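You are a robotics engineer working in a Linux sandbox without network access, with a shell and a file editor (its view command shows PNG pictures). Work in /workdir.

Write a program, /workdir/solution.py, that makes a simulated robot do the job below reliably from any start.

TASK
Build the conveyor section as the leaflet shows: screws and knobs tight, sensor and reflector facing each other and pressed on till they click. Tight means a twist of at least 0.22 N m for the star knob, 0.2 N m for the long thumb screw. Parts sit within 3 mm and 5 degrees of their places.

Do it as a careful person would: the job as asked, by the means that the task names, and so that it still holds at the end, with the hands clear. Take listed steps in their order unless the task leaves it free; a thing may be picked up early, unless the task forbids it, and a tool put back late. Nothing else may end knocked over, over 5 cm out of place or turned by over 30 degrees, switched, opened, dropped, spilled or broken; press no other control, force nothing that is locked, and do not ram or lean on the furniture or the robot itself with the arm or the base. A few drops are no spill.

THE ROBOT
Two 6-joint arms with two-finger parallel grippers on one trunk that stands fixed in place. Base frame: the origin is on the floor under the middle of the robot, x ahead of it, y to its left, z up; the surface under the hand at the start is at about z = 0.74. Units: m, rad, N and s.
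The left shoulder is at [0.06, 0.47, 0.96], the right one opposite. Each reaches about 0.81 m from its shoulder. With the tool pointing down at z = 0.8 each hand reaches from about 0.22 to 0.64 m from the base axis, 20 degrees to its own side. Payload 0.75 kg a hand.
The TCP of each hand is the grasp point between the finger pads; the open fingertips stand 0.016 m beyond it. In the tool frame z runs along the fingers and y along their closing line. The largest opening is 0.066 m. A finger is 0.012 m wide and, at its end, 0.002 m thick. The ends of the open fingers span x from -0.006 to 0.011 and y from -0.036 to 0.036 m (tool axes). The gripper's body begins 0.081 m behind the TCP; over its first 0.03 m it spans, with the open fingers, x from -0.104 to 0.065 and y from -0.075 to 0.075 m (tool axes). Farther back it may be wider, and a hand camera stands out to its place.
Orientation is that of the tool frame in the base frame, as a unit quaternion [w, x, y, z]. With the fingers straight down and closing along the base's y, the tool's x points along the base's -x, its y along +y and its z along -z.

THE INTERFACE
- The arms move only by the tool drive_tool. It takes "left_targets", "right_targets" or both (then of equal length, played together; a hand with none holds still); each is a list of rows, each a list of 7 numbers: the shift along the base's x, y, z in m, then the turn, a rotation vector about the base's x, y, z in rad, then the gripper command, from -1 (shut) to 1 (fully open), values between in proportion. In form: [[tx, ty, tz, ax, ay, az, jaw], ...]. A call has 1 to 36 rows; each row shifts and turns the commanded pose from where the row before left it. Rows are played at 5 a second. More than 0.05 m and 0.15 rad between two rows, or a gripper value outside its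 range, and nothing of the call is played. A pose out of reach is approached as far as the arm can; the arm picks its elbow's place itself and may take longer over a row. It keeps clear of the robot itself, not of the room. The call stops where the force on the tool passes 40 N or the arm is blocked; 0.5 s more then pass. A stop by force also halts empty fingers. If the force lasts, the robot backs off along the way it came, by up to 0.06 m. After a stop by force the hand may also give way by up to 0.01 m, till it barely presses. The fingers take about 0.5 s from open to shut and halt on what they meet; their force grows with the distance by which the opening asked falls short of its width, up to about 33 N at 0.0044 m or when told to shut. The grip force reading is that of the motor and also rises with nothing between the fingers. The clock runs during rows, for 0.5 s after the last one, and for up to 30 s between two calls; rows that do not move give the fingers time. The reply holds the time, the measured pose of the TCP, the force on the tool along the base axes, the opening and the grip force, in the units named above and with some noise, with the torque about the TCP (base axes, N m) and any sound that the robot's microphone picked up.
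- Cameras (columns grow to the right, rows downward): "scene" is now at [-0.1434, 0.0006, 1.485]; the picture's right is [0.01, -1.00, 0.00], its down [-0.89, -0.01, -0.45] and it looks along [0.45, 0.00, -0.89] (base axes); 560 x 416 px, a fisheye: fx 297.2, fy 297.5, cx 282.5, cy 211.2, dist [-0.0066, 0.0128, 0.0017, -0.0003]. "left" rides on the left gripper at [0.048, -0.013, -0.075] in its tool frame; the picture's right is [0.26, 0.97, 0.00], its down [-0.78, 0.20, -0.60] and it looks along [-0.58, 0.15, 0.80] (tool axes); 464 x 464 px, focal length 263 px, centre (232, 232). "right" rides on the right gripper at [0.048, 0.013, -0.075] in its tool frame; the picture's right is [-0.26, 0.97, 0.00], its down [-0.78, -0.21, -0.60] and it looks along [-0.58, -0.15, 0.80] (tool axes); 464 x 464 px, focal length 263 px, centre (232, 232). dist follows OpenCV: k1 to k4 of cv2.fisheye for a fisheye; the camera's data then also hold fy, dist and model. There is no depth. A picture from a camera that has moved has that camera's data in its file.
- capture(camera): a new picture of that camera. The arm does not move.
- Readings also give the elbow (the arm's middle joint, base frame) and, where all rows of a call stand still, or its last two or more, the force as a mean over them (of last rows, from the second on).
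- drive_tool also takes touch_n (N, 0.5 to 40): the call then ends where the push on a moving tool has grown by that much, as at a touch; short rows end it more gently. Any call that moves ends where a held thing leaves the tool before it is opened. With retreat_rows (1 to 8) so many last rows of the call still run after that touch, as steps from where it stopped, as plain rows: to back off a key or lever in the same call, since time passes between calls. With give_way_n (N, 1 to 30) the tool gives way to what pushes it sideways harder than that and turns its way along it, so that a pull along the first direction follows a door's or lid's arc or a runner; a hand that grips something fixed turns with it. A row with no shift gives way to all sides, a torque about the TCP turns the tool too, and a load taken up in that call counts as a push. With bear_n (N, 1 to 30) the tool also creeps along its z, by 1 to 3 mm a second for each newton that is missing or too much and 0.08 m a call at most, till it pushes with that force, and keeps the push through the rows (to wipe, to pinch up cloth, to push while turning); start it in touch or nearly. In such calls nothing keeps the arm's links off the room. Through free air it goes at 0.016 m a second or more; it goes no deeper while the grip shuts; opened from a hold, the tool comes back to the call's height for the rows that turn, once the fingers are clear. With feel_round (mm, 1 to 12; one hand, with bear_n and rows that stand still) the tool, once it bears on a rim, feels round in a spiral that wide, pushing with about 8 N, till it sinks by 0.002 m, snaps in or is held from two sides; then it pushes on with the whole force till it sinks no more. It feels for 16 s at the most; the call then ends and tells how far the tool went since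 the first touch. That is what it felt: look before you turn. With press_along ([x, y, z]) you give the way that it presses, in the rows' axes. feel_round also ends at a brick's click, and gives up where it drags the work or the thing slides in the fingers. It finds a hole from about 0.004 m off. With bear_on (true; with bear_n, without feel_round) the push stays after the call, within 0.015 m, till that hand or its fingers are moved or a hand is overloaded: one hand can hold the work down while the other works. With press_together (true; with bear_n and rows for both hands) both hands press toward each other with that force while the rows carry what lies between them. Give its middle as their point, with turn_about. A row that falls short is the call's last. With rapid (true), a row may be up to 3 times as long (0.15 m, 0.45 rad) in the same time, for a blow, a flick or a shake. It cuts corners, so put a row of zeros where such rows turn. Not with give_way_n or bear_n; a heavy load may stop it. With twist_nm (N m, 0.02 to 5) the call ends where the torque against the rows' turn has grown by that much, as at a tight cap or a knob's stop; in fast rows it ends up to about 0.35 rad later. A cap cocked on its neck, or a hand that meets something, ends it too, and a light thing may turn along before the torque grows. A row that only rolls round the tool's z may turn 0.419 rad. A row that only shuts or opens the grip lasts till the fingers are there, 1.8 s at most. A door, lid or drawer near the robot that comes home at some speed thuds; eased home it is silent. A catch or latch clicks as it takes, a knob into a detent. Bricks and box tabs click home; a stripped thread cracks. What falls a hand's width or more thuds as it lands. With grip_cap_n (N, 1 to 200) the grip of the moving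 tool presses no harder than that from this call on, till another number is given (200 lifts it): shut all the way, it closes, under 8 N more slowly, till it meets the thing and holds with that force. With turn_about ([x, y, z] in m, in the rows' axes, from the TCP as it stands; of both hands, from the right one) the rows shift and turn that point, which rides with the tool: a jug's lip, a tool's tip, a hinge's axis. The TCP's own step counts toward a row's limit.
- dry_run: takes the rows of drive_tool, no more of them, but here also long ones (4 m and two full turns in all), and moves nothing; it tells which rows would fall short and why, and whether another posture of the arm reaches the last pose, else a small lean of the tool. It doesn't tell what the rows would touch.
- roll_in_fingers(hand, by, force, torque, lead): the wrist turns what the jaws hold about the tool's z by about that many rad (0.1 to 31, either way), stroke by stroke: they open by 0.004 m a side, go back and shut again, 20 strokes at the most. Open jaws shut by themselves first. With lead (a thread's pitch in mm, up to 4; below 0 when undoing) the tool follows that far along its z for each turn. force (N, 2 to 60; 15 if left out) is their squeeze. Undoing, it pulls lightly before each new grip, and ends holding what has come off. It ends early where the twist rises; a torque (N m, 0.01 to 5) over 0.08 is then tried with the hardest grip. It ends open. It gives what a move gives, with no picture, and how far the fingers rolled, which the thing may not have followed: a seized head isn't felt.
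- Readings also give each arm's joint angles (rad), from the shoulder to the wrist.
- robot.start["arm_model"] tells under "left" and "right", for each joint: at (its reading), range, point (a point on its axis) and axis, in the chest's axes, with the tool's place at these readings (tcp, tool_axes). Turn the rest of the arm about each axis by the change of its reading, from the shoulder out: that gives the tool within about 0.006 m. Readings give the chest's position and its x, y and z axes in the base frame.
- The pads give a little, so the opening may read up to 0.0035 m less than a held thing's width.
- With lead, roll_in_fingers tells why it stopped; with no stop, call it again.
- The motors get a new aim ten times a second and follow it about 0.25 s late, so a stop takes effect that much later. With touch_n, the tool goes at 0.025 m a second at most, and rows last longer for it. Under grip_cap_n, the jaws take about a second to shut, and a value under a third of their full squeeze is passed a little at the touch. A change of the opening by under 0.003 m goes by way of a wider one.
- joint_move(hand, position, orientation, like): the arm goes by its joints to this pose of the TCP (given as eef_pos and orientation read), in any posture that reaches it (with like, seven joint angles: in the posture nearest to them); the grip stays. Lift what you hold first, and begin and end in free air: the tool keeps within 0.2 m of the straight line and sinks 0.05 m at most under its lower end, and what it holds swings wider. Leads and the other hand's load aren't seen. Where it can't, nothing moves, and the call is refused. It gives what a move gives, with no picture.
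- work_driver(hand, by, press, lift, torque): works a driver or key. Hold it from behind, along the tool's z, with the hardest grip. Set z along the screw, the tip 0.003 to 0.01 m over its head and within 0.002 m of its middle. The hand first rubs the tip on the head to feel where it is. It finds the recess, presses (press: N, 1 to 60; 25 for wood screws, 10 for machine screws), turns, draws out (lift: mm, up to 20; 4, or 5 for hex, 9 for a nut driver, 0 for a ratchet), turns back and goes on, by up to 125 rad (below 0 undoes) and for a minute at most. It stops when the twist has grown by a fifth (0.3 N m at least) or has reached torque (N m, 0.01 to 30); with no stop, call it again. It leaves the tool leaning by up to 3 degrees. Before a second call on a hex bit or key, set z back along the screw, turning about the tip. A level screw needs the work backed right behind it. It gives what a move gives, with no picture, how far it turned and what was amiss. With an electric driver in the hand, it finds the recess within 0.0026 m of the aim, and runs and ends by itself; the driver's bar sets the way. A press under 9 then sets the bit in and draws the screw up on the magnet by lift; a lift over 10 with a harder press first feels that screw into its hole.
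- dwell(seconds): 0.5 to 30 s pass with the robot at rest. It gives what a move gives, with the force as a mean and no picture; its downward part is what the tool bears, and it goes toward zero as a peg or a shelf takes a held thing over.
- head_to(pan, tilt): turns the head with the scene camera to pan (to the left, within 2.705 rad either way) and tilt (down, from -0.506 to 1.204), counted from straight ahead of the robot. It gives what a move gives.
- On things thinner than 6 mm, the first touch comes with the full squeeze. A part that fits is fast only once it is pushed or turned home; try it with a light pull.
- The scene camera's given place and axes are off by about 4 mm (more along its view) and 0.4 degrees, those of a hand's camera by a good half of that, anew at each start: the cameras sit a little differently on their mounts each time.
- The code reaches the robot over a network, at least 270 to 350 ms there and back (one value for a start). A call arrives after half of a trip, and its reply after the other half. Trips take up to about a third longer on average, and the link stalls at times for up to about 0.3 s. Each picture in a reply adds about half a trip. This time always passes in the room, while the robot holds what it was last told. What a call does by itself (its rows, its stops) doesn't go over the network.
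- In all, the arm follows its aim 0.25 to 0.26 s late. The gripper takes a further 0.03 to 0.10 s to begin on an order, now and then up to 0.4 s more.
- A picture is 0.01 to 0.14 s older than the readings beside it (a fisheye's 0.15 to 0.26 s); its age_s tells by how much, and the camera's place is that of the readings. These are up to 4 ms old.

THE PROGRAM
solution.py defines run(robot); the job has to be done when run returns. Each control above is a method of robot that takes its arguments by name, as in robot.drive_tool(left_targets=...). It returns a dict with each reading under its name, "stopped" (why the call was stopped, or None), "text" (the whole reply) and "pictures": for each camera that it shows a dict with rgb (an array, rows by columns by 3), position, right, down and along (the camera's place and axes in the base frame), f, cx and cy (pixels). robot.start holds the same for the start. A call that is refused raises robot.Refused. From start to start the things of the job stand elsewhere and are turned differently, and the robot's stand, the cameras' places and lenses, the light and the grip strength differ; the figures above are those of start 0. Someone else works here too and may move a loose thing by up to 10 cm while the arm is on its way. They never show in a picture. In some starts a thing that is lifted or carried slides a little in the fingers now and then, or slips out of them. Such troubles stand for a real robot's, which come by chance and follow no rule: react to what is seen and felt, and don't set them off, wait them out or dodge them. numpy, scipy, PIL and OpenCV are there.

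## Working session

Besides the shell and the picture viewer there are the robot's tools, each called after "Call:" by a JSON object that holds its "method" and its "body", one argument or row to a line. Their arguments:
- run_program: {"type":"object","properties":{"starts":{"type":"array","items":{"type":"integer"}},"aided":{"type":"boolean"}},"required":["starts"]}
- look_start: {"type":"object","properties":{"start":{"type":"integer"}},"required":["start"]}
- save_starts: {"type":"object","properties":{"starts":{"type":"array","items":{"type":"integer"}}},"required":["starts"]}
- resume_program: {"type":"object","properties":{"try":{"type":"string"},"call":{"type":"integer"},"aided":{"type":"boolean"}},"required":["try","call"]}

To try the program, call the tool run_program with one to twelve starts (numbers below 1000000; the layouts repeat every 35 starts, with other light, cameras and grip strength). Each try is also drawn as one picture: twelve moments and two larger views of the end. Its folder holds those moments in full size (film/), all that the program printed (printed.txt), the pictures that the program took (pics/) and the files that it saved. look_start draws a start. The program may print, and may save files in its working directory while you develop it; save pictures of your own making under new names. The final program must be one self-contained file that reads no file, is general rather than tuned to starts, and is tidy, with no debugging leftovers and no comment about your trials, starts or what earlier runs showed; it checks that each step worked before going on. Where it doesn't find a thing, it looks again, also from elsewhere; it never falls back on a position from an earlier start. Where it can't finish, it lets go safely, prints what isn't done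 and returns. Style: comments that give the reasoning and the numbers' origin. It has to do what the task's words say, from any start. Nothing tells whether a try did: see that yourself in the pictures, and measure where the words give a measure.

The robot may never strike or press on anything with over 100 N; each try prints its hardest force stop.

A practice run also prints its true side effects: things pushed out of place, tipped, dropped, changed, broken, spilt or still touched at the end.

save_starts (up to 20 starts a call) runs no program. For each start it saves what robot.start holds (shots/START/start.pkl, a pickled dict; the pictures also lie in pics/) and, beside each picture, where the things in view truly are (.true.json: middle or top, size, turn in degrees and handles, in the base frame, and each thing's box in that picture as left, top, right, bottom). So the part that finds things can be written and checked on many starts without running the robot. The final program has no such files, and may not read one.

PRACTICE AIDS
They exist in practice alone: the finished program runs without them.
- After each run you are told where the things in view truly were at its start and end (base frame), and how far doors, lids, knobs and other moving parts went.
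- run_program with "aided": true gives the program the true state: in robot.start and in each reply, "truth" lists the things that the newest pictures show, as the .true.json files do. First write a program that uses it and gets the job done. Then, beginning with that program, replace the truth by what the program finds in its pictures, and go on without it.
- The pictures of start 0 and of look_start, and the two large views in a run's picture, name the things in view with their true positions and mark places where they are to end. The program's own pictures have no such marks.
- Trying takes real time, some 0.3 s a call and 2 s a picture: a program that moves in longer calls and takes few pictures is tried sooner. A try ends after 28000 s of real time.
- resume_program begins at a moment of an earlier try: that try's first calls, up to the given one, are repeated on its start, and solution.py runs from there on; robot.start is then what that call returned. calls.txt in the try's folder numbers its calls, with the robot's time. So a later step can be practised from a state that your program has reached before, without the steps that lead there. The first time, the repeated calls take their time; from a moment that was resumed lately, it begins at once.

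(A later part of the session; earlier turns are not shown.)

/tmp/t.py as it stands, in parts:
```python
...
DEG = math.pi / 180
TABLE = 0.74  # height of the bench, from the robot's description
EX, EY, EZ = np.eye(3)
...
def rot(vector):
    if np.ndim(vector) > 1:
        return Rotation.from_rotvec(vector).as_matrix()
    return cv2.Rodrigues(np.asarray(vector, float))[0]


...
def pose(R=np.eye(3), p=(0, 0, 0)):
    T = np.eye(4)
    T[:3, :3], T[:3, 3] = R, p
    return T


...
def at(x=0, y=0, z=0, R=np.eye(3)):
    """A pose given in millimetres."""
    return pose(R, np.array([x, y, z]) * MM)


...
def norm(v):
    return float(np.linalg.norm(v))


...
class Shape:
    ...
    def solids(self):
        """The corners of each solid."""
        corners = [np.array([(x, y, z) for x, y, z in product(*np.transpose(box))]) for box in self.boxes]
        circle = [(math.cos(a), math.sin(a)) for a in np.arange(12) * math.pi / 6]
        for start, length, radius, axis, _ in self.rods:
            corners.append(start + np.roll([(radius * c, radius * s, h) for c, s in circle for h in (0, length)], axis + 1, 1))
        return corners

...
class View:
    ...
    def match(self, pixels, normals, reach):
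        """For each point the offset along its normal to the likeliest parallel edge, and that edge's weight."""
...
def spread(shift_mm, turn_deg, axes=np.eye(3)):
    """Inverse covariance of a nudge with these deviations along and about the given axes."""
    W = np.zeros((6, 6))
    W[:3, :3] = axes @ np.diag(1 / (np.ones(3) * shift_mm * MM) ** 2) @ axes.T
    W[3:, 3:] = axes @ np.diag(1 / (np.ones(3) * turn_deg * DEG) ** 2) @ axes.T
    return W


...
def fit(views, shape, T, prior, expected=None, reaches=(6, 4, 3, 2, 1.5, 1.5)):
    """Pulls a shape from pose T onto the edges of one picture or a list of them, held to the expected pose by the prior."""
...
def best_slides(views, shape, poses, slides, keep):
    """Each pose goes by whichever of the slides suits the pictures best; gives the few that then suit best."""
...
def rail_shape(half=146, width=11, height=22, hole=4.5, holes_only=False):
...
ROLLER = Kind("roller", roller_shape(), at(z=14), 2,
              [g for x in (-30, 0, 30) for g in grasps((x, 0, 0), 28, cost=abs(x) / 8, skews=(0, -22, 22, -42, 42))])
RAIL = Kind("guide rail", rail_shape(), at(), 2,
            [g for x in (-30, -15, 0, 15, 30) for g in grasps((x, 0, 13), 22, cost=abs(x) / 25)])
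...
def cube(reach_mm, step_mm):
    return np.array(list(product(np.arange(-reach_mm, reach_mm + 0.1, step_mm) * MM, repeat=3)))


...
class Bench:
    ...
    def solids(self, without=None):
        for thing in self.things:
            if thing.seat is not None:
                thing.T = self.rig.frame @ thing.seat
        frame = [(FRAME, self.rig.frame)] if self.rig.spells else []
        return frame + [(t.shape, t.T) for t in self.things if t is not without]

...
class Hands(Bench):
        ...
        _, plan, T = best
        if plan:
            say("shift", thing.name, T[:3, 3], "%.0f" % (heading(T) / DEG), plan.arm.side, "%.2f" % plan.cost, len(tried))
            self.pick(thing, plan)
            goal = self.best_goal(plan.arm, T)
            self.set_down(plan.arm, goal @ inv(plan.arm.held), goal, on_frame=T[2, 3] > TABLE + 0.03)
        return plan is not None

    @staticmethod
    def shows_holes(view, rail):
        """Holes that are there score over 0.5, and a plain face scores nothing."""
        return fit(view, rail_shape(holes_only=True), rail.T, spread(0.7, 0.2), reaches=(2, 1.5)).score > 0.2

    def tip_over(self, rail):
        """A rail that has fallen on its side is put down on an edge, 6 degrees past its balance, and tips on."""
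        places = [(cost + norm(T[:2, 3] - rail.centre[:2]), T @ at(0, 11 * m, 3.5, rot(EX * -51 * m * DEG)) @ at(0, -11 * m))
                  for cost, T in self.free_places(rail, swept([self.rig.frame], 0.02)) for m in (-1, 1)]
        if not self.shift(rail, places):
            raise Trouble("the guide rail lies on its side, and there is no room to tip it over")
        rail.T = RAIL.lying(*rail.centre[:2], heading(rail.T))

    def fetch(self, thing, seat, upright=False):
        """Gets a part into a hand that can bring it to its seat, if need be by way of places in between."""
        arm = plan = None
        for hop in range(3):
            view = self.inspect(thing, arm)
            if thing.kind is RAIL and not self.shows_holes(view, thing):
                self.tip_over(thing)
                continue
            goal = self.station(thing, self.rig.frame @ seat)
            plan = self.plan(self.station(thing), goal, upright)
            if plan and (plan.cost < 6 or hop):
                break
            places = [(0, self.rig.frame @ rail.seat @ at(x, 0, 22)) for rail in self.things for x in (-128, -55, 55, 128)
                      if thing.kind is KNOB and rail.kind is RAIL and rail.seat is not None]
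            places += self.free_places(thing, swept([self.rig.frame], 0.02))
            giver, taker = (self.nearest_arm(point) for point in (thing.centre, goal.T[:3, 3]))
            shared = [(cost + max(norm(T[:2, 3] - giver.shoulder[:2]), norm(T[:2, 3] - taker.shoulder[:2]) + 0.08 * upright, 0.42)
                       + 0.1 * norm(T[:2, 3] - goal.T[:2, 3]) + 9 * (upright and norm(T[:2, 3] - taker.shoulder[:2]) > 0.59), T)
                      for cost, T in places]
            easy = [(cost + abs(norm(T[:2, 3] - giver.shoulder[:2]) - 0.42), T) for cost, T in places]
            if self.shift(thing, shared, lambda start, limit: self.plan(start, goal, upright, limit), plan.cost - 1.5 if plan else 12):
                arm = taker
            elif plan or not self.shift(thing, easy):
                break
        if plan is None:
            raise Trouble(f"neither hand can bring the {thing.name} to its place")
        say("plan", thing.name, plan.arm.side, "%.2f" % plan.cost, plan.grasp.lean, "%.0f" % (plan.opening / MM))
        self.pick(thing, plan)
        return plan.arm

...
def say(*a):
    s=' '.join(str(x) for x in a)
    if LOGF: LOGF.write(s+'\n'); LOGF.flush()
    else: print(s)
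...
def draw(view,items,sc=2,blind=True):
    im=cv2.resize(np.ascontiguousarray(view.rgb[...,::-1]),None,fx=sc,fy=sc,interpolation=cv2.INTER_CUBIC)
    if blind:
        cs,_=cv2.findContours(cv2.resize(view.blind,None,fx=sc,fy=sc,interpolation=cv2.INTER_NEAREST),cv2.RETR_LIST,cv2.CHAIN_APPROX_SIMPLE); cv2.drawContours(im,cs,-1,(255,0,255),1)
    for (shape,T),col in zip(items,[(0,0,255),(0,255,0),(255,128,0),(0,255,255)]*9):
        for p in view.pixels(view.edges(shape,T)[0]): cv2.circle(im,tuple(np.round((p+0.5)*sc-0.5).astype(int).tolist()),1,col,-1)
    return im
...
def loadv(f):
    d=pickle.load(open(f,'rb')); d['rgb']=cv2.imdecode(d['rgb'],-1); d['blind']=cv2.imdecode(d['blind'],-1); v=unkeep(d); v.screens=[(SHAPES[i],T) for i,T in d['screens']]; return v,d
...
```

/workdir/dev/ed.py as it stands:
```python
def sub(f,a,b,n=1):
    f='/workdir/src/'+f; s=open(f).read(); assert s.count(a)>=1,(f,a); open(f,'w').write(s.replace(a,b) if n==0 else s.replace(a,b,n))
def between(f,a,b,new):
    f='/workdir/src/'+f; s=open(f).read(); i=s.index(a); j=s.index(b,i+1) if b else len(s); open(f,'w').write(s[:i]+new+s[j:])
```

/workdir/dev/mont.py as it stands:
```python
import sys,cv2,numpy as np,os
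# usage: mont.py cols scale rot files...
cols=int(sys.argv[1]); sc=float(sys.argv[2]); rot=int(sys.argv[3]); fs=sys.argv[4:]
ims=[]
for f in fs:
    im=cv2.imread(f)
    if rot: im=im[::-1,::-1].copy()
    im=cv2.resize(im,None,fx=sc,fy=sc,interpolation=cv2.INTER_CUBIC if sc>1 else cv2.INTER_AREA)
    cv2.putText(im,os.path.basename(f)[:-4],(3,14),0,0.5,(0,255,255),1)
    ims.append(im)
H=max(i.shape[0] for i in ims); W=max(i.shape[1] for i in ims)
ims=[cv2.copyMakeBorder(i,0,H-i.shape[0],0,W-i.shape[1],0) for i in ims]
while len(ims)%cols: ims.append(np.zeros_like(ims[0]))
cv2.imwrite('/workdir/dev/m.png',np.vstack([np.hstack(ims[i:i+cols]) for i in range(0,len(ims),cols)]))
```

```bash
cd /workdir && cat > /tmp/e1.py <<'EOF'
exec(open('/workdir/dev/ed.py').read())
between('p7_hands.py','''    @staticmethod
    def shows_holes''','''    def tip_over''','''    def on_its_side(self, view, rail):
        """Holes that are there score over 0.5, and a plain face scores nothing."""
        view.screens = self.solids(rail)
        holes = fit(view, rail_shape(holes_only=True), rail.T, spread(0.7, 0.2), reaches=(2, 1.5))
        say("   holes %.2f" % holes.score, holes.count)
        return holes.count > 0 and holes.score < 0.2

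''')
sub('p7_hands.py','not self.shows_holes(view, thing)','self.on_its_side(view, thing)')
sub('p7_hands.py','T @ at(0, 11 * m, 3.5, rot(EX * -51 * m * DEG)) @ at(0, -11 * m)','T @ at(0, -6 * m, 3.5, rot(EX * -51 * m * DEG)) @ at(0, -11 * m)')
EOF
python3 /tmp/e1.py
cat > /tmp/x.py <<'EOF'
import glob,re
for run in sorted(glob.glob('runs/038_*'))+['runs/035_start1033']:
    for line in open(run+'/log.txt'):
        m=re.match(r'\s*[\d.]+ p(\d+) guide rail (left|right) score ([\d.]+) n (\d+) (.*)',line)
        if m:
            v,d=loadv(run+'/v/%03d.pkl'%int(m[1]))
            if d['found'] is None: continue
            v.screens=[(s,T) for s,T in v.screens if not (s is RAIL.shape and norm(T[:3,3]-d['found'][:3,3])<0.05)]
            h=fit(v,rail_shape(holes_only=True),d['found'],spread(0.7,0.2),reaches=(2,1.5))
            print(run[-4:],m[1],m[3],m[4],'holes %.2f'%h.score,h.count,m[5])
EOF
cat src/p*.py dev/dbg.py /tmp/x.py > /tmp/t.py; python3 /tmp/t.py
```

```text
1044 15 0.90 273 holes 0.89 30 [ 0.1  0.5 -0.  -0.  -0.1 -0. ]
1044 16 0.90 184 holes 0.84 20 [ 0.  -0.   0.   0.1 -0.2  0. ]
1044 19 0.94 273 holes 0.92 30 [ 0.4  0.  -0.2 -0.  -0.1 -0. ]
1044 20 0.90 184 holes 0.85 20 [-0.6  1.3 -0.3  0.2  0.2  0. ]
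1044 125 0.90 248 holes 0.95 25 [ 1.   0.3  0.2  0.1  0.  -0.2]
1044 126 0.83 186 holes 0.88 20 [-0.9  0.4  0.7  0.1  0.1  0. ]
1044 129 0.66 269 holes 0.00 30 [ -1.1 -13.6   0.3  -0.    0.   -0.1]
1044 130 0.62 186 holes 0.00 20 [-2.7  0.6  1.   0.2 -0.2 -0. ]
1044 133 0.94 270 holes 0.97 30 [  0.5 -14.9   0.2  -0.1  -0.    0.3]
1044 134 0.92 184 holes 0.88 20 [-0.9 -0.   0.7  0.1  0.1 -0. ]
1044 146 0.90 262 holes 0.96 30 [ 2.4 -0.1  0.2  0.  -0.  -0. ]
1044 147 0.91 184 holes 0.90 20 [-1.   0.4  0.8  0.1  0.1  0. ]
1044 150 0.62 216 holes 0.00 25 [  1.7 -13.8   0.4   0.1   0.   -0.1]
1044 151 0.64 181 holes 0.01 20 [-2.8 -0.3  0.9  0.1 -0.1  0. ]
1044 154 0.96 213 holes 0.96 20 [  3.1 -13.3   0.2  -0.   -0.    0.5]
1044 155 0.90 187 holes 0.89 20 [-1.   0.2  0.5  0.   0.1 -0. ]
1045 26 0.84 273 holes 0.82 30 [ 0.  -0.1  0.4 -0.  -0.   0. ]
1045 27 0.85 186 holes 0.85 20 [-0.1  0.4  0.7  0.  -0.1 -0. ]
1045 30 0.85 273 holes 0.82 30 [ 0.  -0.2  0.3 -0.  -0.   0. ]
1045 31 0.82 183 holes 0.84 20 [ 0.1  0.3  0.5  0.1 -0.1 -0. ]
1045 141 0.75 258 holes 0.69 30 [ 0.3  1.4  0.7  0.1  0.  -0.2]
1045 142 0.90 183 holes 0.87 20 [-0.3 -0.2  0.5  0.1  0.1  0. ]
1045 149 0.85 273 holes 0.81 30 [-0.5  0.4  0.4 -0.1  0.1  0.1]
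1045 150 0.86 184 holes 0.89 20 [-0.4  0.1  0.7  0.1  0.2  0.1]
1045 153 0.72 226 holes 0.69 20 [ 0.6 10.2  0.3  0.1  0.  -0.1]
1045 154 0.91 184 holes 0.90 20 [ 0.3 -0.8  0.6 -0.1  0.1 -0.1]
1045 157 0.77 222 holes 0.76 20 [-0.2 13.4  0.3  0.1  0.  -0.2]
1045 158 0.90 184 holes 0.89 20 [ 0.2 -0.6  0.6 -0.2  0.1 -0.1]
1045 166 0.82 273 holes 0.78 30 [0.8 1.5 0.6 0.1 0.  0.1]
1045 167 0.90 184 holes 0.87 20 [ 0.1 -0.6  0.7 -0.1  0.1  0.1]
1046 18 0.93 273 holes 0.91 30 [ 0.2  0.3 -0.2  0.  -0.   0. ]
1046 19 0.87 184 holes 0.74 20 [-0.2  0.5 -0.1  0.2  0.3  0. ]
1046 40 0.67 271 holes 0.00 30 [-0.6 -0.1 -0.   0.   0.  -0. ]
1046 41 0.64 180 holes 0.01 20 [ 0.1  1.6  0.5 -0.1  0.3  0. ]
1046 44 0.87 273 holes 0.94 30 [0.1 0.  0.1 0.  0.  0. ]
1046 45 0.91 190 holes 0.84 20 [-0.  -0.4  0.3 -0.3  0.1 -0.1]
1047 19 0.86 273 holes 0.85 30 [ 0.6  0.2  0.3 -0.  -0.1  0. ]
1047 20 0.89 184 holes 0.92 20 [0.1 0.3 0.3 0.2 0.  0. ]
1047 23 0.84 273 holes 0.81 30 [-0.  -0.1  0.3 -0.  -0.1  0. ]
1047 24 0.83 184 holes 0.82 20 [0.  0.9 0.6 0.2 0.3 0. ]
1047 206 0.82 273 holes 0.81 30 [-1.5  2.5  0.7  0.1  0.  -0.1]
1047 207 0.90 184 holes 0.90 20 [-0.3 -0.4  0.9 -0.3  0.2 -0. ]
1047 215 0.84 273 holes 0.84 30 [-0.8  2.3  0.7  0.1  0.  -0. ]
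1047 216 0.88 133 holes 0.90 20 [-0.5 -0.1  0.7 -0.  -0.   0. ]
1048 22 0.95 273 holes 0.94 30 [ 0.2 -1.   0.  -0.1  0.  -0.1]
1048 23 0.90 187 holes 0.86 20 [ 0.1 -0.6  0.2 -0.2 -0.3 -0. ]
1048 26 0.94 273 holes 0.94 30 [-0.2 -0.9  0.1 -0.1 -0.  -0.1]
1048 27 0.93 189 holes 0.89 20 [ 0.1 -0.7 -0.1  0.  -0.1  0. ]
1048 32 0.85 273 holes 0.87 30 [-0.6  3.  -0.6 -0.  -0.   0.1]
1048 33 0.51 185 holes 0.01 20 [-5.6  4.9 -0.4  0.1  0.  -0.3]
1048 135 0.45 273 holes 0.07 30 [ 2.9 12.4  0.2 -0.  -0.  -0.2]
1048 136 0.54 184 holes 0.01 20 [-0.3 -3.  -0.5  0.1  0.3 -0. ]
1048 139 0.46 191 holes 0.06 30 [-12.8   8.2  -0.2  -0.    0.   -0.1]
1048 140 0.57 184 holes 0.01 20 [ 0.1 -3.9  0.1 -0.  -0.2 -0. ]
1048 143 0.44 273 holes 0.07 30 [ 7.9  2.   0.3  0.  -0.  -0.8]
1048 144 0.53 189 holes 0.01 20 [ 2.4  3.8 -0.1 -0.1 -0.2  0. ]
1048 147 0.41 197 holes 0.07 30 [-15.4   4.9   0.    0.    0.    0. ]
1048 148 0.52 189 holes 0.01 20 [ 2.4  2.5 -0.1  0.1  0.2 -0. ]
1048 151 0.38 46 holes 0.00 30 [12.  20.   0.   0.  -0.   0.2]
1048 156 0.58 273 holes 0.88 30 [ 0.8 -0.4  0.4 -0.1 -0.2  0.1]
1048 157 0.40 186 holes 0.31 20 [-1.7  0.7  0.   0.2  0.3  0. ]
1048 160 0.91 198 holes 0.89 30 [-16.    8.9  -0.7  -0.    0.   -0.1]
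1048 161 0.91 184 holes 0.92 20 [ 0.3 -1.6  0.2 -0.3 -0.2 -0. ]
1048 169 0.93 273 holes 0.94 30 [ 1.   4.3 -0.5  0.  -0.  -0.1]
1048 170 0.93 184 holes 0.92 20 [ 0.5 -1.3 -0.  -0.1  0.1  0. ]
1048 173 0.65 273 holes 0.00 30 [11.7 -1.6 -0.1 -0.  -0.  -0.2]
1048 174 0.65 183 holes 0.01 20 [-0.2 -3.3  0.2  0.1  0.1  0.1]
1048 177 0.90 273 holes 0.91 30 [ 9.9 -4.5 -0.6 -0.  -0.  -0.1]
1048 178 0.92 184 holes 0.91 20 [-0.1 -1.5 -0.  -0.1  0.1  0. ]
1048 181 0.65 273 holes 0.00 30 [ 8.7 -7.9 -0.1  0.   0.1 -0.4]
1048 182 0.66 184 holes 0.00 20 [-2.1 -3.7  0.2  0.1 -0.1  0. ]
1048 185 0.60 275 holes 0.00 30 [ 0.8 11.8  0.   0.   0.1  0.8]
1048 186 0.66 183 holes 0.01 20 [-3.4 -2.4  0.1 -0.  -0.1 -0. ]
1048 189 0.57 175 holes 0.00 30 [ 0.8 15.3 -0.1 -0.   0.   0.1]
1048 190 0.66 184 holes 0.00 20 [-2.9 -1.5  0.1  0.1 -0.1 -0.1]
1048 193 0.59 255 holes 0.00 30 [ 1.4 14.5  0.1  0.1  0.1  0.3]
1048 194 0.66 184 holes 0.01 20 [-3.4 -1.6  0.1 -0.1 -0.1 -0.1]
1048 197 0.91 239 holes 0.90 20 [ 4.8 -8.  -0.   0.  -0.1 -0.1]
1048 198 0.84 127 holes 0.88 20 [-1.1 -1.2 -0.5 -0.   0.3 -0. ]
1048 201 0.89 273 holes 0.91 30 [-0.3  9.6 -0.5  0.   0.   0. ]
1048 202 0.90 186 holes 0.87 20 [-0.4 -0.9 -0.  -0.1  0.1 -0. ]
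1048 205 0.90 275 holes 0.92 30 [-1.9 14.1 -0.5  0.   0.1  2.9]
1048 206 0.90 186 holes 0.88 20 [-0.5 -1.1 -0.  -0.3  0.1 -0. ]
1049 30 0.94 273 holes 0.96 30 [-0.1 -0.3  0.4 -0.1  0.  -0. ]
1049 31 0.84 187 holes 0.85 20 [-0.8 -0.3  0.4 -0.1 -0.1 -0. ]
1049 34 0.93 273 holes 0.93 30 [ 0.  -0.4  0.5 -0.1  0.  -0. ]
1049 35 0.85 185 holes 0.82 20 [-0.8 -0.6  0.6 -0.1  0.1 -0. ]
1049 158 0.93 273 holes 0.93 30 [-0.6  2.6 -0.3 -0.   0.1 -0. ]
1049 159 0.93 186 holes 0.89 20 [ 0.1 -0.1 -0.1  0.   0.3  0. ]
1049 162 0.68 273 holes 0.00 30 [13.2 -1.2 -0.1 -0.1 -0.  -0.4]
1049 163 0.61 184 holes 0.00 20 [ 0.1 -0.7 -0.1 -0.1  0.3  0. ]
1049 166 0.93 273 holes 0.95 30 [12.1 -1.7 -0.2 -0.  -0.  -0.3]
1049 167 0.94 186 holes 0.90 20 [ 0.  -0.4 -0.2 -0.1  0.3 -0. ]
1049 175 0.93 273 holes 0.91 30 [-0.4  1.8 -0.5 -0.   0.  -0.1]
1049 176 0.86 186 holes 0.90 20 [ 0.1 -0.6  0.1  0.2  0.2  0.1]
1049 179 0.63 273 holes 0.00 30 [-1.4 -8.8 -0.3  0.  -0.   0.3]
1049 180 0.59 183 holes 0.00 20 [-3.1 -1.   0.3  0.3 -0.  -0. ]
1049 183 0.93 273 holes 0.94 30 [  2.6 -11.2  -0.5  -0.1   0.    0.2]
1049 184 0.86 187 holes 0.90 20 [ 0.2 -0.9 -0.   0.2  0.2  0. ]
1049 190 0.92 255 holes 0.94 30 [-0.6  0.4  0.7 -0.1  0.1 -0. ]
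1049 191 0.85 187 holes 0.89 20 [ 0.7 -0.7  0.5  0.1  0.2  0. ]
1050 19 0.94 273 holes 0.95 30 [-0.1  0.2  0.2 -0.1 -0.1 -0. ]
1050 20 0.86 184 holes 0.82 20 [ 0.  -0.5  0.2 -0.  -0.4 -0. ]
1050 23 0.94 273 holes 0.95 30 [ 0.2 -0.1  0.3 -0.1 -0.  -0. ]
1050 24 0.93 183 holes 0.88 20 [-0.2  0.4  0.5  0.  -0.  -0. ]
1050 126 0.93 273 holes 0.94 30 [ 0.7  1.1 -0.2 -0.   0.   0.2]
1050 127 0.95 187 holes 0.91 20 [-0.  -0.1 -0.4  0.2  0.2  0. ]
1050 130 0.68 262 holes 0.00 30 [  6.6 -12.6  -0.1  -0.1   0.   -0.2]
1050 131 0.61 183 holes 0.00 20 [-1.7 -0.7 -0.   0.3  0.1  0. ]
1050 134 0.64 195 holes 0.00 30 [-1.4 15.9 -0.2 -0.   0.   0.1]
1050 135 0.65 186 holes 0.01 20 [-1.7 -0.6  0.2  0.1  0.  -0.1]
1050 138 0.56 262 holes 0.87 30 [ 2.5  0.2  0.5 -0.1  0.   0.3]
1050 139 0.44 186 holes 0.40 20 [ 0.1  1.7  0.   0.4  0.1 -0.1]
1050 147 0.95 259 holes 0.96 30 [ 2.3  1.7 -0.2 -0.   0.   0.1]
1050 148 0.89 184 holes 0.90 20 [-0.6 -0.6 -0.   0.2  0.3  0. ]
1050 151 0.70 246 holes 0.00 20 [  4.6 -10.7   0.2  -0.1   0.   -0.1]
1050 152 0.65 186 holes 0.00 20 [-1.  -0.7 -0.1 -0.1  0.1 -0. ]
1050 155 0.95 273 holes 0.96 30 [  1.2 -13.9  -0.2  -0.    0.1  -0.3]
1050 156 0.90 186 holes 0.88 20 [ 0.1 -0.2  0.1  0.2  0.1 -0. ]
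1051 21 0.86 273 holes 0.89 30 [ 0.4 -0.3 -0.2  0.  -0.1  0. ]
1051 22 0.86 181 holes 0.88 20 [ 0.6 -0.7  0.   0.2 -0.3  0.1]
1051 25 0.86 273 holes 0.88 30 [ 0.2 -0.  -0.  -0.  -0.1  0. ]
1051 26 0.88 182 holes 0.87 20 [ 0.2 -0.2 -0.1  0.1 -0.1  0.1]
1052 18 0.92 273 holes 0.92 30 [ 0.1 -0.1 -0.2  0.  -0.1  0. ]
1052 19 0.91 184 holes 0.87 20 [-0.4 -0.6  0.3  0.1 -0.1  0.1]
1052 22 0.94 273 holes 0.95 30 [-0.  -0.2 -0.1  0.  -0.1  0. ]
1052 23 0.92 184 holes 0.86 20 [-0.3 -0.2  0.1  0.  -0.2  0.1]
1052 129 0.90 273 holes 0.93 30 [-0.2 -0.5  0.5 -0.  -0.  -0.1]
1052 130 0.91 183 holes 0.91 20 [ 0.5 -0.3  0.9 -0.1  0.   0. ]
1052 133 0.89 273 holes 0.92 30 [-0.9  0.3  0.3  0.  -0.  -0. ]
1052 134 0.86 187 holes 0.90 20 [-0.1 -0.1  0.7  0.1  0.1  0. ]
1052 137 0.60 193 holes 0.00 30 [ -0.3 -15.5   0.3   0.1   0.   -0. ]
1052 138 0.63 183 holes 0.01 20 [-1.6 -0.5  1.4 -0.  -0.2 -0. ]
1052 141 0.64 249 holes 0.00 25 [ 3.  12.8  0.5  0.   0.   0.2]
1052 142 0.60 184 holes 0.00 20 [-1.3 -0.5  1.3  0.1 -0.2  0.1]
1052 145 0.92 273 holes 0.96 30 [  2.  -13.    0.5  -0.1   0.    0.1]
1052 146 0.85 186 holes 0.85 20 [ 0.3 -0.6  0.8  0.1 -0.   0. ]
1052 154 0.92 273 holes 0.92 30 [-0.2  0.9  0.6 -0.1  0.  -0.3]
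1052 155 0.94 186 holes 0.92 20 [ 0.6 -0.3  0.7  0.  -0.   0. ]
1053 18 0.93 273 holes 0.96 30 [ 0.1 -0.1  0.1 -0.1 -0.  -0.1]
1053 19 0.90 183 holes 0.83 20 [ 0.   0.5  0.3  0.1 -0.1 -0.1]
1053 22 0.92 273 holes 0.94 30 [-0.1 -0.3  0.6 -0.1 -0.  -0.1]
1053 23 0.85 186 holes 0.84 20 [-0.3 -0.   0.4 -0.  -0.1 -0. ]
1053 133 0.86 273 holes 0.92 30 [ 0.7  2.1 -0.8  0.1 -0.   0.3]
1053 134 0.86 186 holes 0.87 20 [-0.5  0.2 -0.5  0.4  0.2  0. ]
1053 137 0.57 273 holes 0.00 30 [ -0.2 -10.6  -0.4   0.1   0.   -0.3]
1053 138 0.62 184 holes 0.00 20 [-1.9 -0.2 -0.5  0.4  0.2  0. ]
1053 141 0.56 273 holes 0.00 30 [ 1.9 10.6 -0.4  0.2 -0.   0.2]
1053 142 0.64 186 holes 0.00 20 [-1.4  0.2 -0.4  0.3  0.1  0. ]
1053 145 0.87 275 holes 0.95 30 [ -2.7 -12.   -0.8   0.1  -0.    0.2]
1053 146 0.89 187 holes 0.84 20 [-0.6 -0.3 -0.3  0.3  0.2 -0. ]
1053 154 0.95 273 holes 0.95 30 [-0.2  4.5 -0.6 -0.1 -0.   0.5]
1053 155 0.91 184 holes 0.84 20 [ 0.1 -0.8  0.  -0.2  0.  -0.1]
1053 158 0.37 273 holes 0.00 30 [ 1.9 -0.7  0.1  0.   0.  -0.1]
1053 159 0.28 135 holes 0.04 20 [ 3.8 -1.   0.2  0.1 -0.  -0.1]
1053 229 0.37 273 holes 0.00 30 [ 0.8 -0.8  0.2  0.   0.   0.1]
1053 230 0.39 186 holes 0.05 20 [ 4.2 -0.9  0.2 -0.  -0.3 -0.2]
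1053 233 0.93 273 holes 0.94 30 [-11.1   4.4  -0.5  -0.1   0.   -0.2]
1053 234 0.91 187 holes 0.86 20 [ 0.3 -0.7  0.1 -0.2 -0.1 -0.1]
1057 18 0.94 273 holes 0.96 30 [ 0.3  0.5 -0.6 -0.  -0.1  0. ]
1057 19 0.83 181 holes 0.75 20 [-0.   1.2 -0.1  0.1 -0.3  0. ]
1057 22 0.94 273 holes 0.96 30 [ 0.2  0.4 -0.4 -0.  -0.1  0. ]
1057 23 0.87 181 holes 0.78 20 [ 0.   1.1  0.1  0.2 -0.3  0.1]
1057 136 0.96 273 holes 0.98 30 [ 1.   0.5  0.  -0.1 -0.1  0.2]
1057 137 0.89 181 holes 0.79 20 [-0.6 -0.1 -0.  -0.1  0.3  0. ]
1057 140 0.68 273 holes 0.00 30 [11.6 -2.8 -0.  -0.1 -0.1 -0.3]
1057 141 0.57 181 holes 0.00 20 [-0.4 -0.6  0.  -0.1  0.2 -0.1]
1057 144 0.56 273 holes 0.81 30 [ 2.6 -1.2  0.6 -0.  -0.1 -0.3]
1057 145 0.34 181 holes 0.29 20 [-2.7  0.7  0.2  0.2  0.3  0. ]
1057 151 0.76 275 holes 0.93 30 [ 0.3  0.  -0.2 -0.  -0.4 -0. ]
1057 152 0.48 183 holes 0.58 20 [-1.5  0.6  0.   0.1  0.4  0.1]
1057 155 0.47 92 holes 0.00 30 [  0.7 -14.1   0.   -0.    0.   -0.2]
1057 161 0.54 275 holes 0.00 30 [ 0.3 -0.1 -0.1 -0.1 -0.4  0. ]
1057 162 0.33 180 holes 0.00 20 [-1.4 -0.8 -0.1  0.1  0.4  0. ]
1057 201 0.36 273 holes 0.00 30 [ 0.2 -0.4  0.3 -0.  -0.1  0. ]
1057 202 0.25 183 holes 0.00 20 [-2.2  3.8 -0.   0.   0.1  0. ]
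1057 208 0.52 275 holes 0.00 30 [ 0.4  0.4 -0.3 -0.1 -0.4 -0. ]
1057 209 0.29 184 holes 0.00 20 [-1.5  3.2 -0.   0.1  0.4 -0.1]
1057 248 0.35 273 holes 0.00 30 [-0.1 -0.7  0.4 -0.  -0.1 -0. ]
1058 23 0.93 273 holes 0.94 30 [ 0.6  0.5 -0.3 -0.  -0.   0. ]
1058 24 0.84 184 holes 0.82 20 [ 1.1  0.9  0.1  0.2 -0.2  0.1]
1058 35 0.91 273 holes 0.92 30 [ 0.6  0.  -0.  -0.  -0.   0.1]
1058 36 0.90 184 holes 0.87 20 [ 0.   1.1 -0.   0.2 -0.1  0.1]
1058 42 0.88 273 holes 0.86 30 [-0.5 -0.  -0.1 -0.  -0.1 -0. ]
1058 43 0.80 182 holes 0.86 20 [ 0.9  1.4 -0.1  0.2 -0.2  0.1]
1058 149 0.89 273 holes 0.90 30 [ 0.8 -1.1  0.8  0.  -0.   0.1]
1058 150 0.93 183 holes 0.90 20 [-0.6  0.8  0.9  0.1 -0.1 -0. ]
1058 158 0.89 273 holes 0.90 30 [ 2.  -1.   0.9  0.  -0.  -0. ]
1058 159 0.92 184 holes 0.90 20 [-0.7  0.6  1.   0.1 -0.1 -0. ]
1033 1 0.63 273 holes 0.01 30 [11.6  3.4 -0.8  0.   0.   0.4]
1033 2 0.66 183 holes 0.02 20 [-0.3 -0.9 -0.4  0.1  0.1 -0. ]
1033 5 0.87 273 holes 0.93 30 [  0.5 -13.   -0.7  -0.    0.    0.3]
1033 6 0.84 184 holes 0.63 20 [-0.6 -0.4 -0.1  0.1  0.2 -0. ]
```

```bash
cd /workdir && python3 dev/mont.py 3 0.6 0 runs/038_start1053/v/158.jpg runs/038_start1048/v/135.jpg runs/038_start1048/v/156.jpg runs/038_start1057/v/201.jpg runs/038_start1051/v/052.jpg runs/038_start1051/v/056.jpg; grep -n "p15[5-9]\|p16[0-4]\|TROUBLE" runs/038_start1053/log.txt | head -30; grep -n "p13[3-6]\|p3[2-6] \|TROUBLE" runs/038_start1048/log.txt | head -30
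```

```text
308:TROUBLE fitting the near thumb screw the thumb screw slipped out of the fingers 
413:TROUBLE fitting the far rail neither hand can bring the guide rail to its place 
436:1380.4 p155 guide rail left score 0.91 n 184 [ 0.1 -0.8  0.  -0.2  0.  -0.1]
439:1389.4 p156 held guide rail left score 0.90 n 162 [0.2 0.3 0.2 0.  0.2 0. ]
441:1393.4 p157 held guide rail left score 0.80 n 163 [ 0.1  0.5 -0.1  0.   0.1  0.1]
443:1408.0 p158 guide rail left score 0.37 n 273 [ 1.9 -0.7  0.1  0.   0.  -0.1]
445:1419.6 p159 guide rail left score 0.28 n 135 [ 3.8 -1.   0.2  0.1 -0.  -0.1]
446:1423.1 p160 stock left score 0.00 n 0 None
448:1426.2 p161 stock left score 0.00 n 0 None
450:1430.8 p162 stock left score 0.00 n 0 None
452:1437.0 p163 stock left score 0.00 n 0 None
454:1437.0 p164 hunt guide rail left score 0.36 n 642 [0. 0. 0. 0. 0. 0.]
455:TROUBLE fitting the near rail the guide rail is no longer where it was 
594:TROUBLE looking for the guide rail it was not found 
671:TROUBLE fitting the far star knob the star knob is no longer where it was 
143: 348.0 p32 guide rail left score 0.85 n 273 [-0.6  3.  -0.6 -0.  -0.   0.1]
145: 358.8 p33 guide rail left score 0.51 n 185 [-5.6  4.9 -0.4  0.1  0.  -0.3]
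148: 369.3 p34 held guide rail left score 0.53 n 159 [ 0.2 -0.2 -0.2  0.   0.3  0.2]
150: 371.5 p35 held guide rail left score 0.53 n 159 [ 0.2 -0.2 -0.2 -0.   0.3  0.2]
152: 390.2 p36 frame right score 0.73 n 449 [ 0.2  2.1  0.6  0.2 -0.2 -0.1]
379:1095.5 p133 frame right score 0.61 n 136 [-0.3  0.5  0.1 -0.   0.   0. ]
380:1095.5 p134 seated thumb screw right score 0.74 n 94 [-0.4 -0.1 -1.   0.   0.3 -0. ]
399:1232.8 p135 guide rail left score 0.45 n 273 [ 2.9 12.4  0.2 -0.  -0.  -0.2]
401:1245.2 p136 guide rail left score 0.54 n 184 [-0.3 -3.  -0.5  0.1  0.3 -0. ]
426:TROUBLE fitting the far rail neither hand can bring the guide rail to its place 
447:TROUBLE fitting the far rail the guide rail is no longer where it was 
504:TROUBLE fitting the near rail neither hand can bring the guide rail to its place 
533:TROUBLE fitting the near rail neither hand can bring the guide rail to its place 
562:TROUBLE fitting the near rail neither hand can bring the guide rail to its place 
```

View /workdir/dev/m.png

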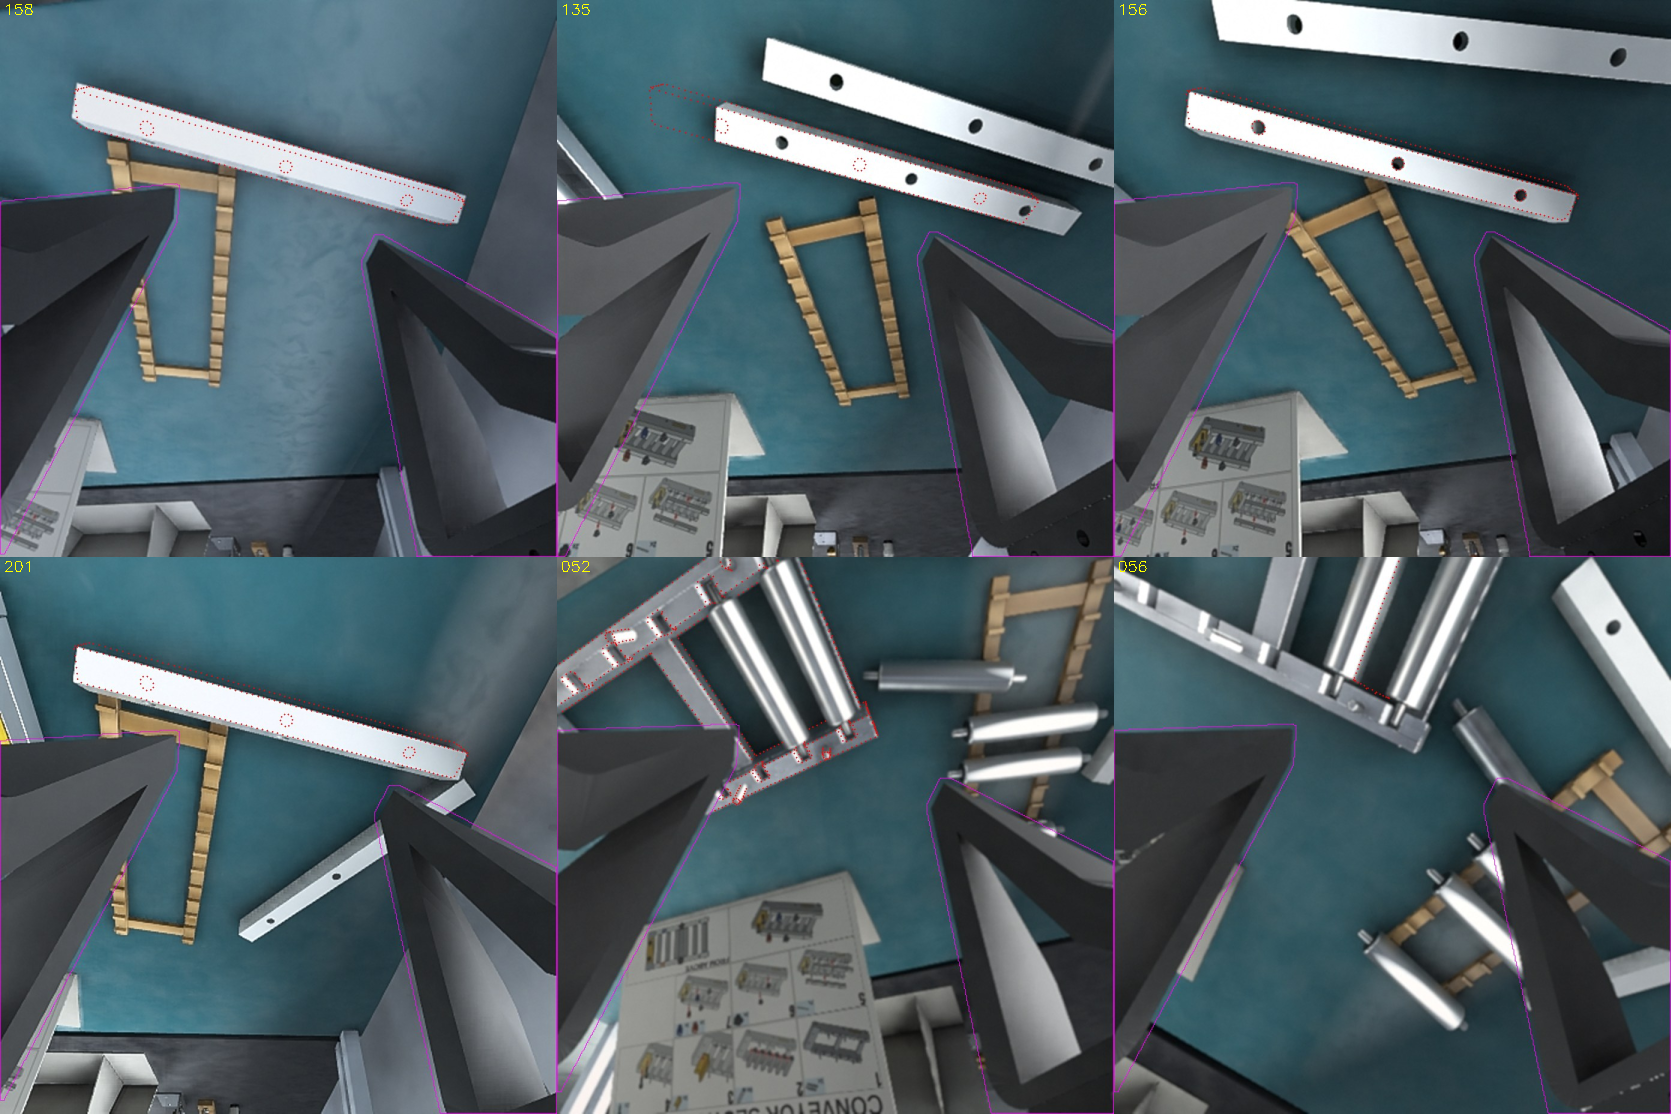

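```bash
cd /workdir && grep -n "p05[0-9]\|p5[0-9] \|p6[0-2] " runs/038_start1051/log.txt | head -3; sed -n '/ p49 /,$p' runs/038_start1051/log.txt | cut -c1-170 | head -70
```

```text
151: 409.9 p50 roller left score 0.78 n 103 [-0.4  0.6  0.1 -0.   0.   0.1]
154: 420.2 p51 held roller left score 0.66 n 79 [ 0.   0.1  0.3  0.  -0.   0. ]
156: 434.1 p52 stock left score 0.00 n 0 None
 404.8 p49 roller left score 0.66 n 144 [ 0.6  0.3  0.4  0.  -0.  -0.1]
plan roller left 0.21 0 40
 409.9 p50 roller left score 0.78 n 103 [-0.4  0.6  0.1 -0.   0.   0.1]
  grip 27.1 of 28.0 [ 0.   0.4 -1.1  0.1  0.1  0. ]
   slid? 0.66 0.67 78 [ 0.4 -0.1 -0.8 -0.   0.1  0. ]
 420.2 p51 held roller left score 0.66 n 79 [ 0.   0.1  0.3  0.  -0.   0. ]
TROUBLE fitting the roller 3 the roller slipped out of the fingers 
 434.1 p52 stock left score 0.00 n 0 None
   merit 0.14 roller [0.44 0.31] score 0.20
 437.2 p53 stock left score 0.00 n 0 None
   merit 0.07 roller [0.46 0.34] score 0.14
 442.0 p54 stock left score 0.00 n 0 None
   merit 0.00 roller [0.64 0.35] score 0.42
 448.6 p55 stock left score 0.00 n 0 None
   merit 0.00 roller [0.59 0.36] score 0.15
 448.6 p56 hunt roller left score 0.34 n 210 [0. 0. 0. 0. 0. 0.]
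== checkpoint 189 fitting the roller 3 t=449
 481.5 p57 roller left score 0.59 n 144 [ 0.7 -0.2  0.5  0.  -0.  -0.2]
plan roller left 0.21 0 40
 486.6 p58 roller left score 0.78 n 102 [-0.5  0.7  0.3 -0.   0.   0.3]
  grip 27.0 of 28.0 [-0.6  0.3  0.5 -0.  -0.1 -0.1]
   slid? 0.64 0.68 79 [ 0.5 -0.  -1.   0.   0.2  0. ]
 492.5 p59 held roller left score 0.64 n 80 [-0.1  0.2  0.4 -0.1  0.  -0. ]
   slid? 0.70 0.71 82 [-1.5  0.4  0.2 -0.   0.   0. ]
 497.7 p60 held roller left score 0.70 n 81 [ 0.6  0.4  0.1  0.  -0.2 -0.1]
 497.7 p61 frame left score 0.81 n 41 [-0.2 -0.3  0.   0.  -0.   0. ]
  align [  1.1  -1.5 -19.6  -0.2  -0.   -0.1] lean 0
   slid? 0.64 0.65 81 [-1.   0.4  0.1 -0.  -0.2  0.1]
 500.9 p62 held roller left score 0.64 n 81 [ 0.4  0.3  0.1  0.  -0.2 -0.1]
 500.9 p63 frame left score 0.79 n 40 [-0.  -0.2  0.1  0.  -0.1  0.1]
  align [  1.   -1.1 -18.1  -0.1  -0.    0.3] lean 0
   peck 0 [0. 0.] [ 0.1  0.3  7.6 -0.   0.   0.2]
  down [ 0.  -0.  -0.   0.   0.1  0.2] [-0.9  1.8  7.6]
 513.3 p64 frame left score 0.66 n 113 [-0.2 -0.  -0.   0.  -0.1  0. ]
 513.3 p65 seated roller left score 0.66 n 108 [ 0.1 -0.2  0.3 -0.   0.6  0.3]
== checkpoint 211 fitting the roller 4 t=513
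 523.3 p66 roller left score 0.58 n 144 [-0.2  0.3  0.3 -0.   0.   0.7]
plan roller left 0.21 0 40
 528.3 p67 roller left score 0.71 n 103 [-0.7  0.4  0.6 -0.   0.   0.1]
  grip 27.2 of 28.0 [-0.4  0.6 -0.5  0.   0.   0.3]
   slid? 0.58 0.63 79 [ 0.4  0.  -1.2  0.   0.1  0.1]
 535.2 p68 held roller left score 0.58 n 80 [-0.1  0.3  0.4  0.1 -0.  -0.1]
   slid? 0.62 0.69 79 [ 0.3 -0.  -1.5  0.   0.   0.1]
 541.2 p69 held roller left score 0.62 n 79 [ 0.7  0.1  0.5  0.  -0.1 -0. ]
 541.2 p70 frame left score 0.58 n 58 [-0.2  0.2 -0.2 -0.1 -0.   0.1]
  align [ -0.9  -1.1 -20.4  -0.4  -0.4  -0.2] lean 0
   slid? 0.62 0.68 78 [ 0.1 -0.  -1.3  0.   0.   0. ]
 544.4 p71 held roller left score 0.62 n 79 [ 0.7  0.1  0.5  0.  -0.1  0. ]
 544.4 p72 frame left score 0.60 n 55 [-0.   0.2  0.  -0.  -0.1  0. ]
  align [ -0.1  -0.  -20.2  -0.1  -0.1  -0. ] lean 0
   peck 0 [0. 0.] [-0.3  0.4  6.6 -0.   0.2  0. ]
  down [ 0.3 -0.3 -0.7 -0.2  0.   0. ] [ 0.5 -0.8  8.2]
 557.0 p73 frame left score 0.64 n 101 [-0.3  0.1  0.   0.1 -0.1  0. ]
 557.0 p74 seated roller left score 0.65 n 102 [-1.   0.4  0.5 -0.   0.1  0.1]
== checkpoint 234 fitting the roller 5 t=557
 567.1 p75 roller left score 0.55 n 144 [-2.4  1.1  0.2  0.  -0.  -0. ]
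plan roller left 0.36 0 40
 572.2 p76 roller left score 0.76 n 105 [-0.1  0.4  0.6  0.  -0.   0.9]
  grip 26.6 of 28.0 [-0.5  0.6 -0.7 -0.1  0.2  0.3]
   slid? 0.75 0.78 78 [-0.   0.1 -1.   0.   0.  -0. ]
 583.8 p77 held roller left score 0.75 n 78 [-0.2  0.4  0.4  0.2 -0.   0. ]
   slid? 0.67 0.76 77 [ 0.6  0.  -1.5 -0.   0.3 -0.2]
 590.2 p78 held roller left score 0.67 n 79 [ 0.3  0.3  0.5 -0.  -0.   0.1]
 590.2 p79 frame left score 0.68 n 45 [ 0.2 -0.4 -0.1 -0.  -0.   0. ]
  align [  1.3  -0.7 -20.7  -0.2   0.   -0.1] lean 6
   slid? 0.68 0.76 77 [ 0.5  0.  -1.5 -0.   0.4 -0.2]
 593.5 p80 held roller left score 0.68 n 79 [ 0.3  0.3  0.5 -0.   0.   0.1]
 593.5 p81 frame left score 0.71 n 41 [-0.  -0.2 -0.1  0.  -0.  -0. ]
  align [  0.6  -0.2 -18.5   0.   -0.1   0.1] lean 6
   peck 0 [0. 0.] [ 1.1  0.3  6.9  0.1 -0.1  0.1]
```

```bash
cd /workdir && cat > /tmp/x.py <<'EOF'
import time
run='runs/038_start1051'
vs=[loadv(run+'/v/%03d.pkl'%k)[0] for k in (52,53,54,55)]
best=[]
for yaw in range(0,180,3):
  for tilt in (-12,-8,-4,0,4,8,12):
    T=pose(rot(EZ*yaw*DEG)@rot(EY*tilt*DEG),(0.435,0.296,0.758))
    P=best_slides(vs,ROLLER.shape,[T],cube(8,4),1)[0]
    f=fit(vs,ROLLER.shape,P,spread(5,10),reaches=(4,3,2,1.5,1.5)); best.append((f.score,yaw,tilt,f))
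best.sort(key=lambda b:-b[0])
for b in best[:3]: print(b[:3],b[3].T[:3,3]*1000,b[3].T[:3,0],b[3].count)
T=best[0][3].T
for k,v in enumerate(vs):
    f=fit(v,ROLLER.shape,T,spread(.5,.3),reaches=(2,1.5)); print(k,f.score,f.count)
    cv2.imwrite('/tmp/a%d.jpg'%k,draw(v,[(ROLLER.shape,T)]))
print(TABLE)
EOF
cat src/p*.py dev/dbg.py /tmp/x.py > /tmp/t.py; python3 /tmp/t.py; python3 dev/mont.py 2 0.8 0 /tmp/a0.jpg /tmp/a1.jpg /tmp/a2.jpg /tmp/a3.jpg
```

```text
(0.44713323306275193, 72, -12) [436.79 294.45 759.5 ] [0.35 0.93 0.11] 507
(0.44643042548655654, 69, -12) [436.87 294.46 759.26] [0.35 0.93 0.11] 506
(0.44467351764067753, 69, -8) [436.87 294.49 759.06] [0.35 0.93 0.11] 506
0 0.4504760412262151 164
1 0.45281762990255336 162
2 0.27214347665065164 95
3 0.6724875663477975 86
0.74
```

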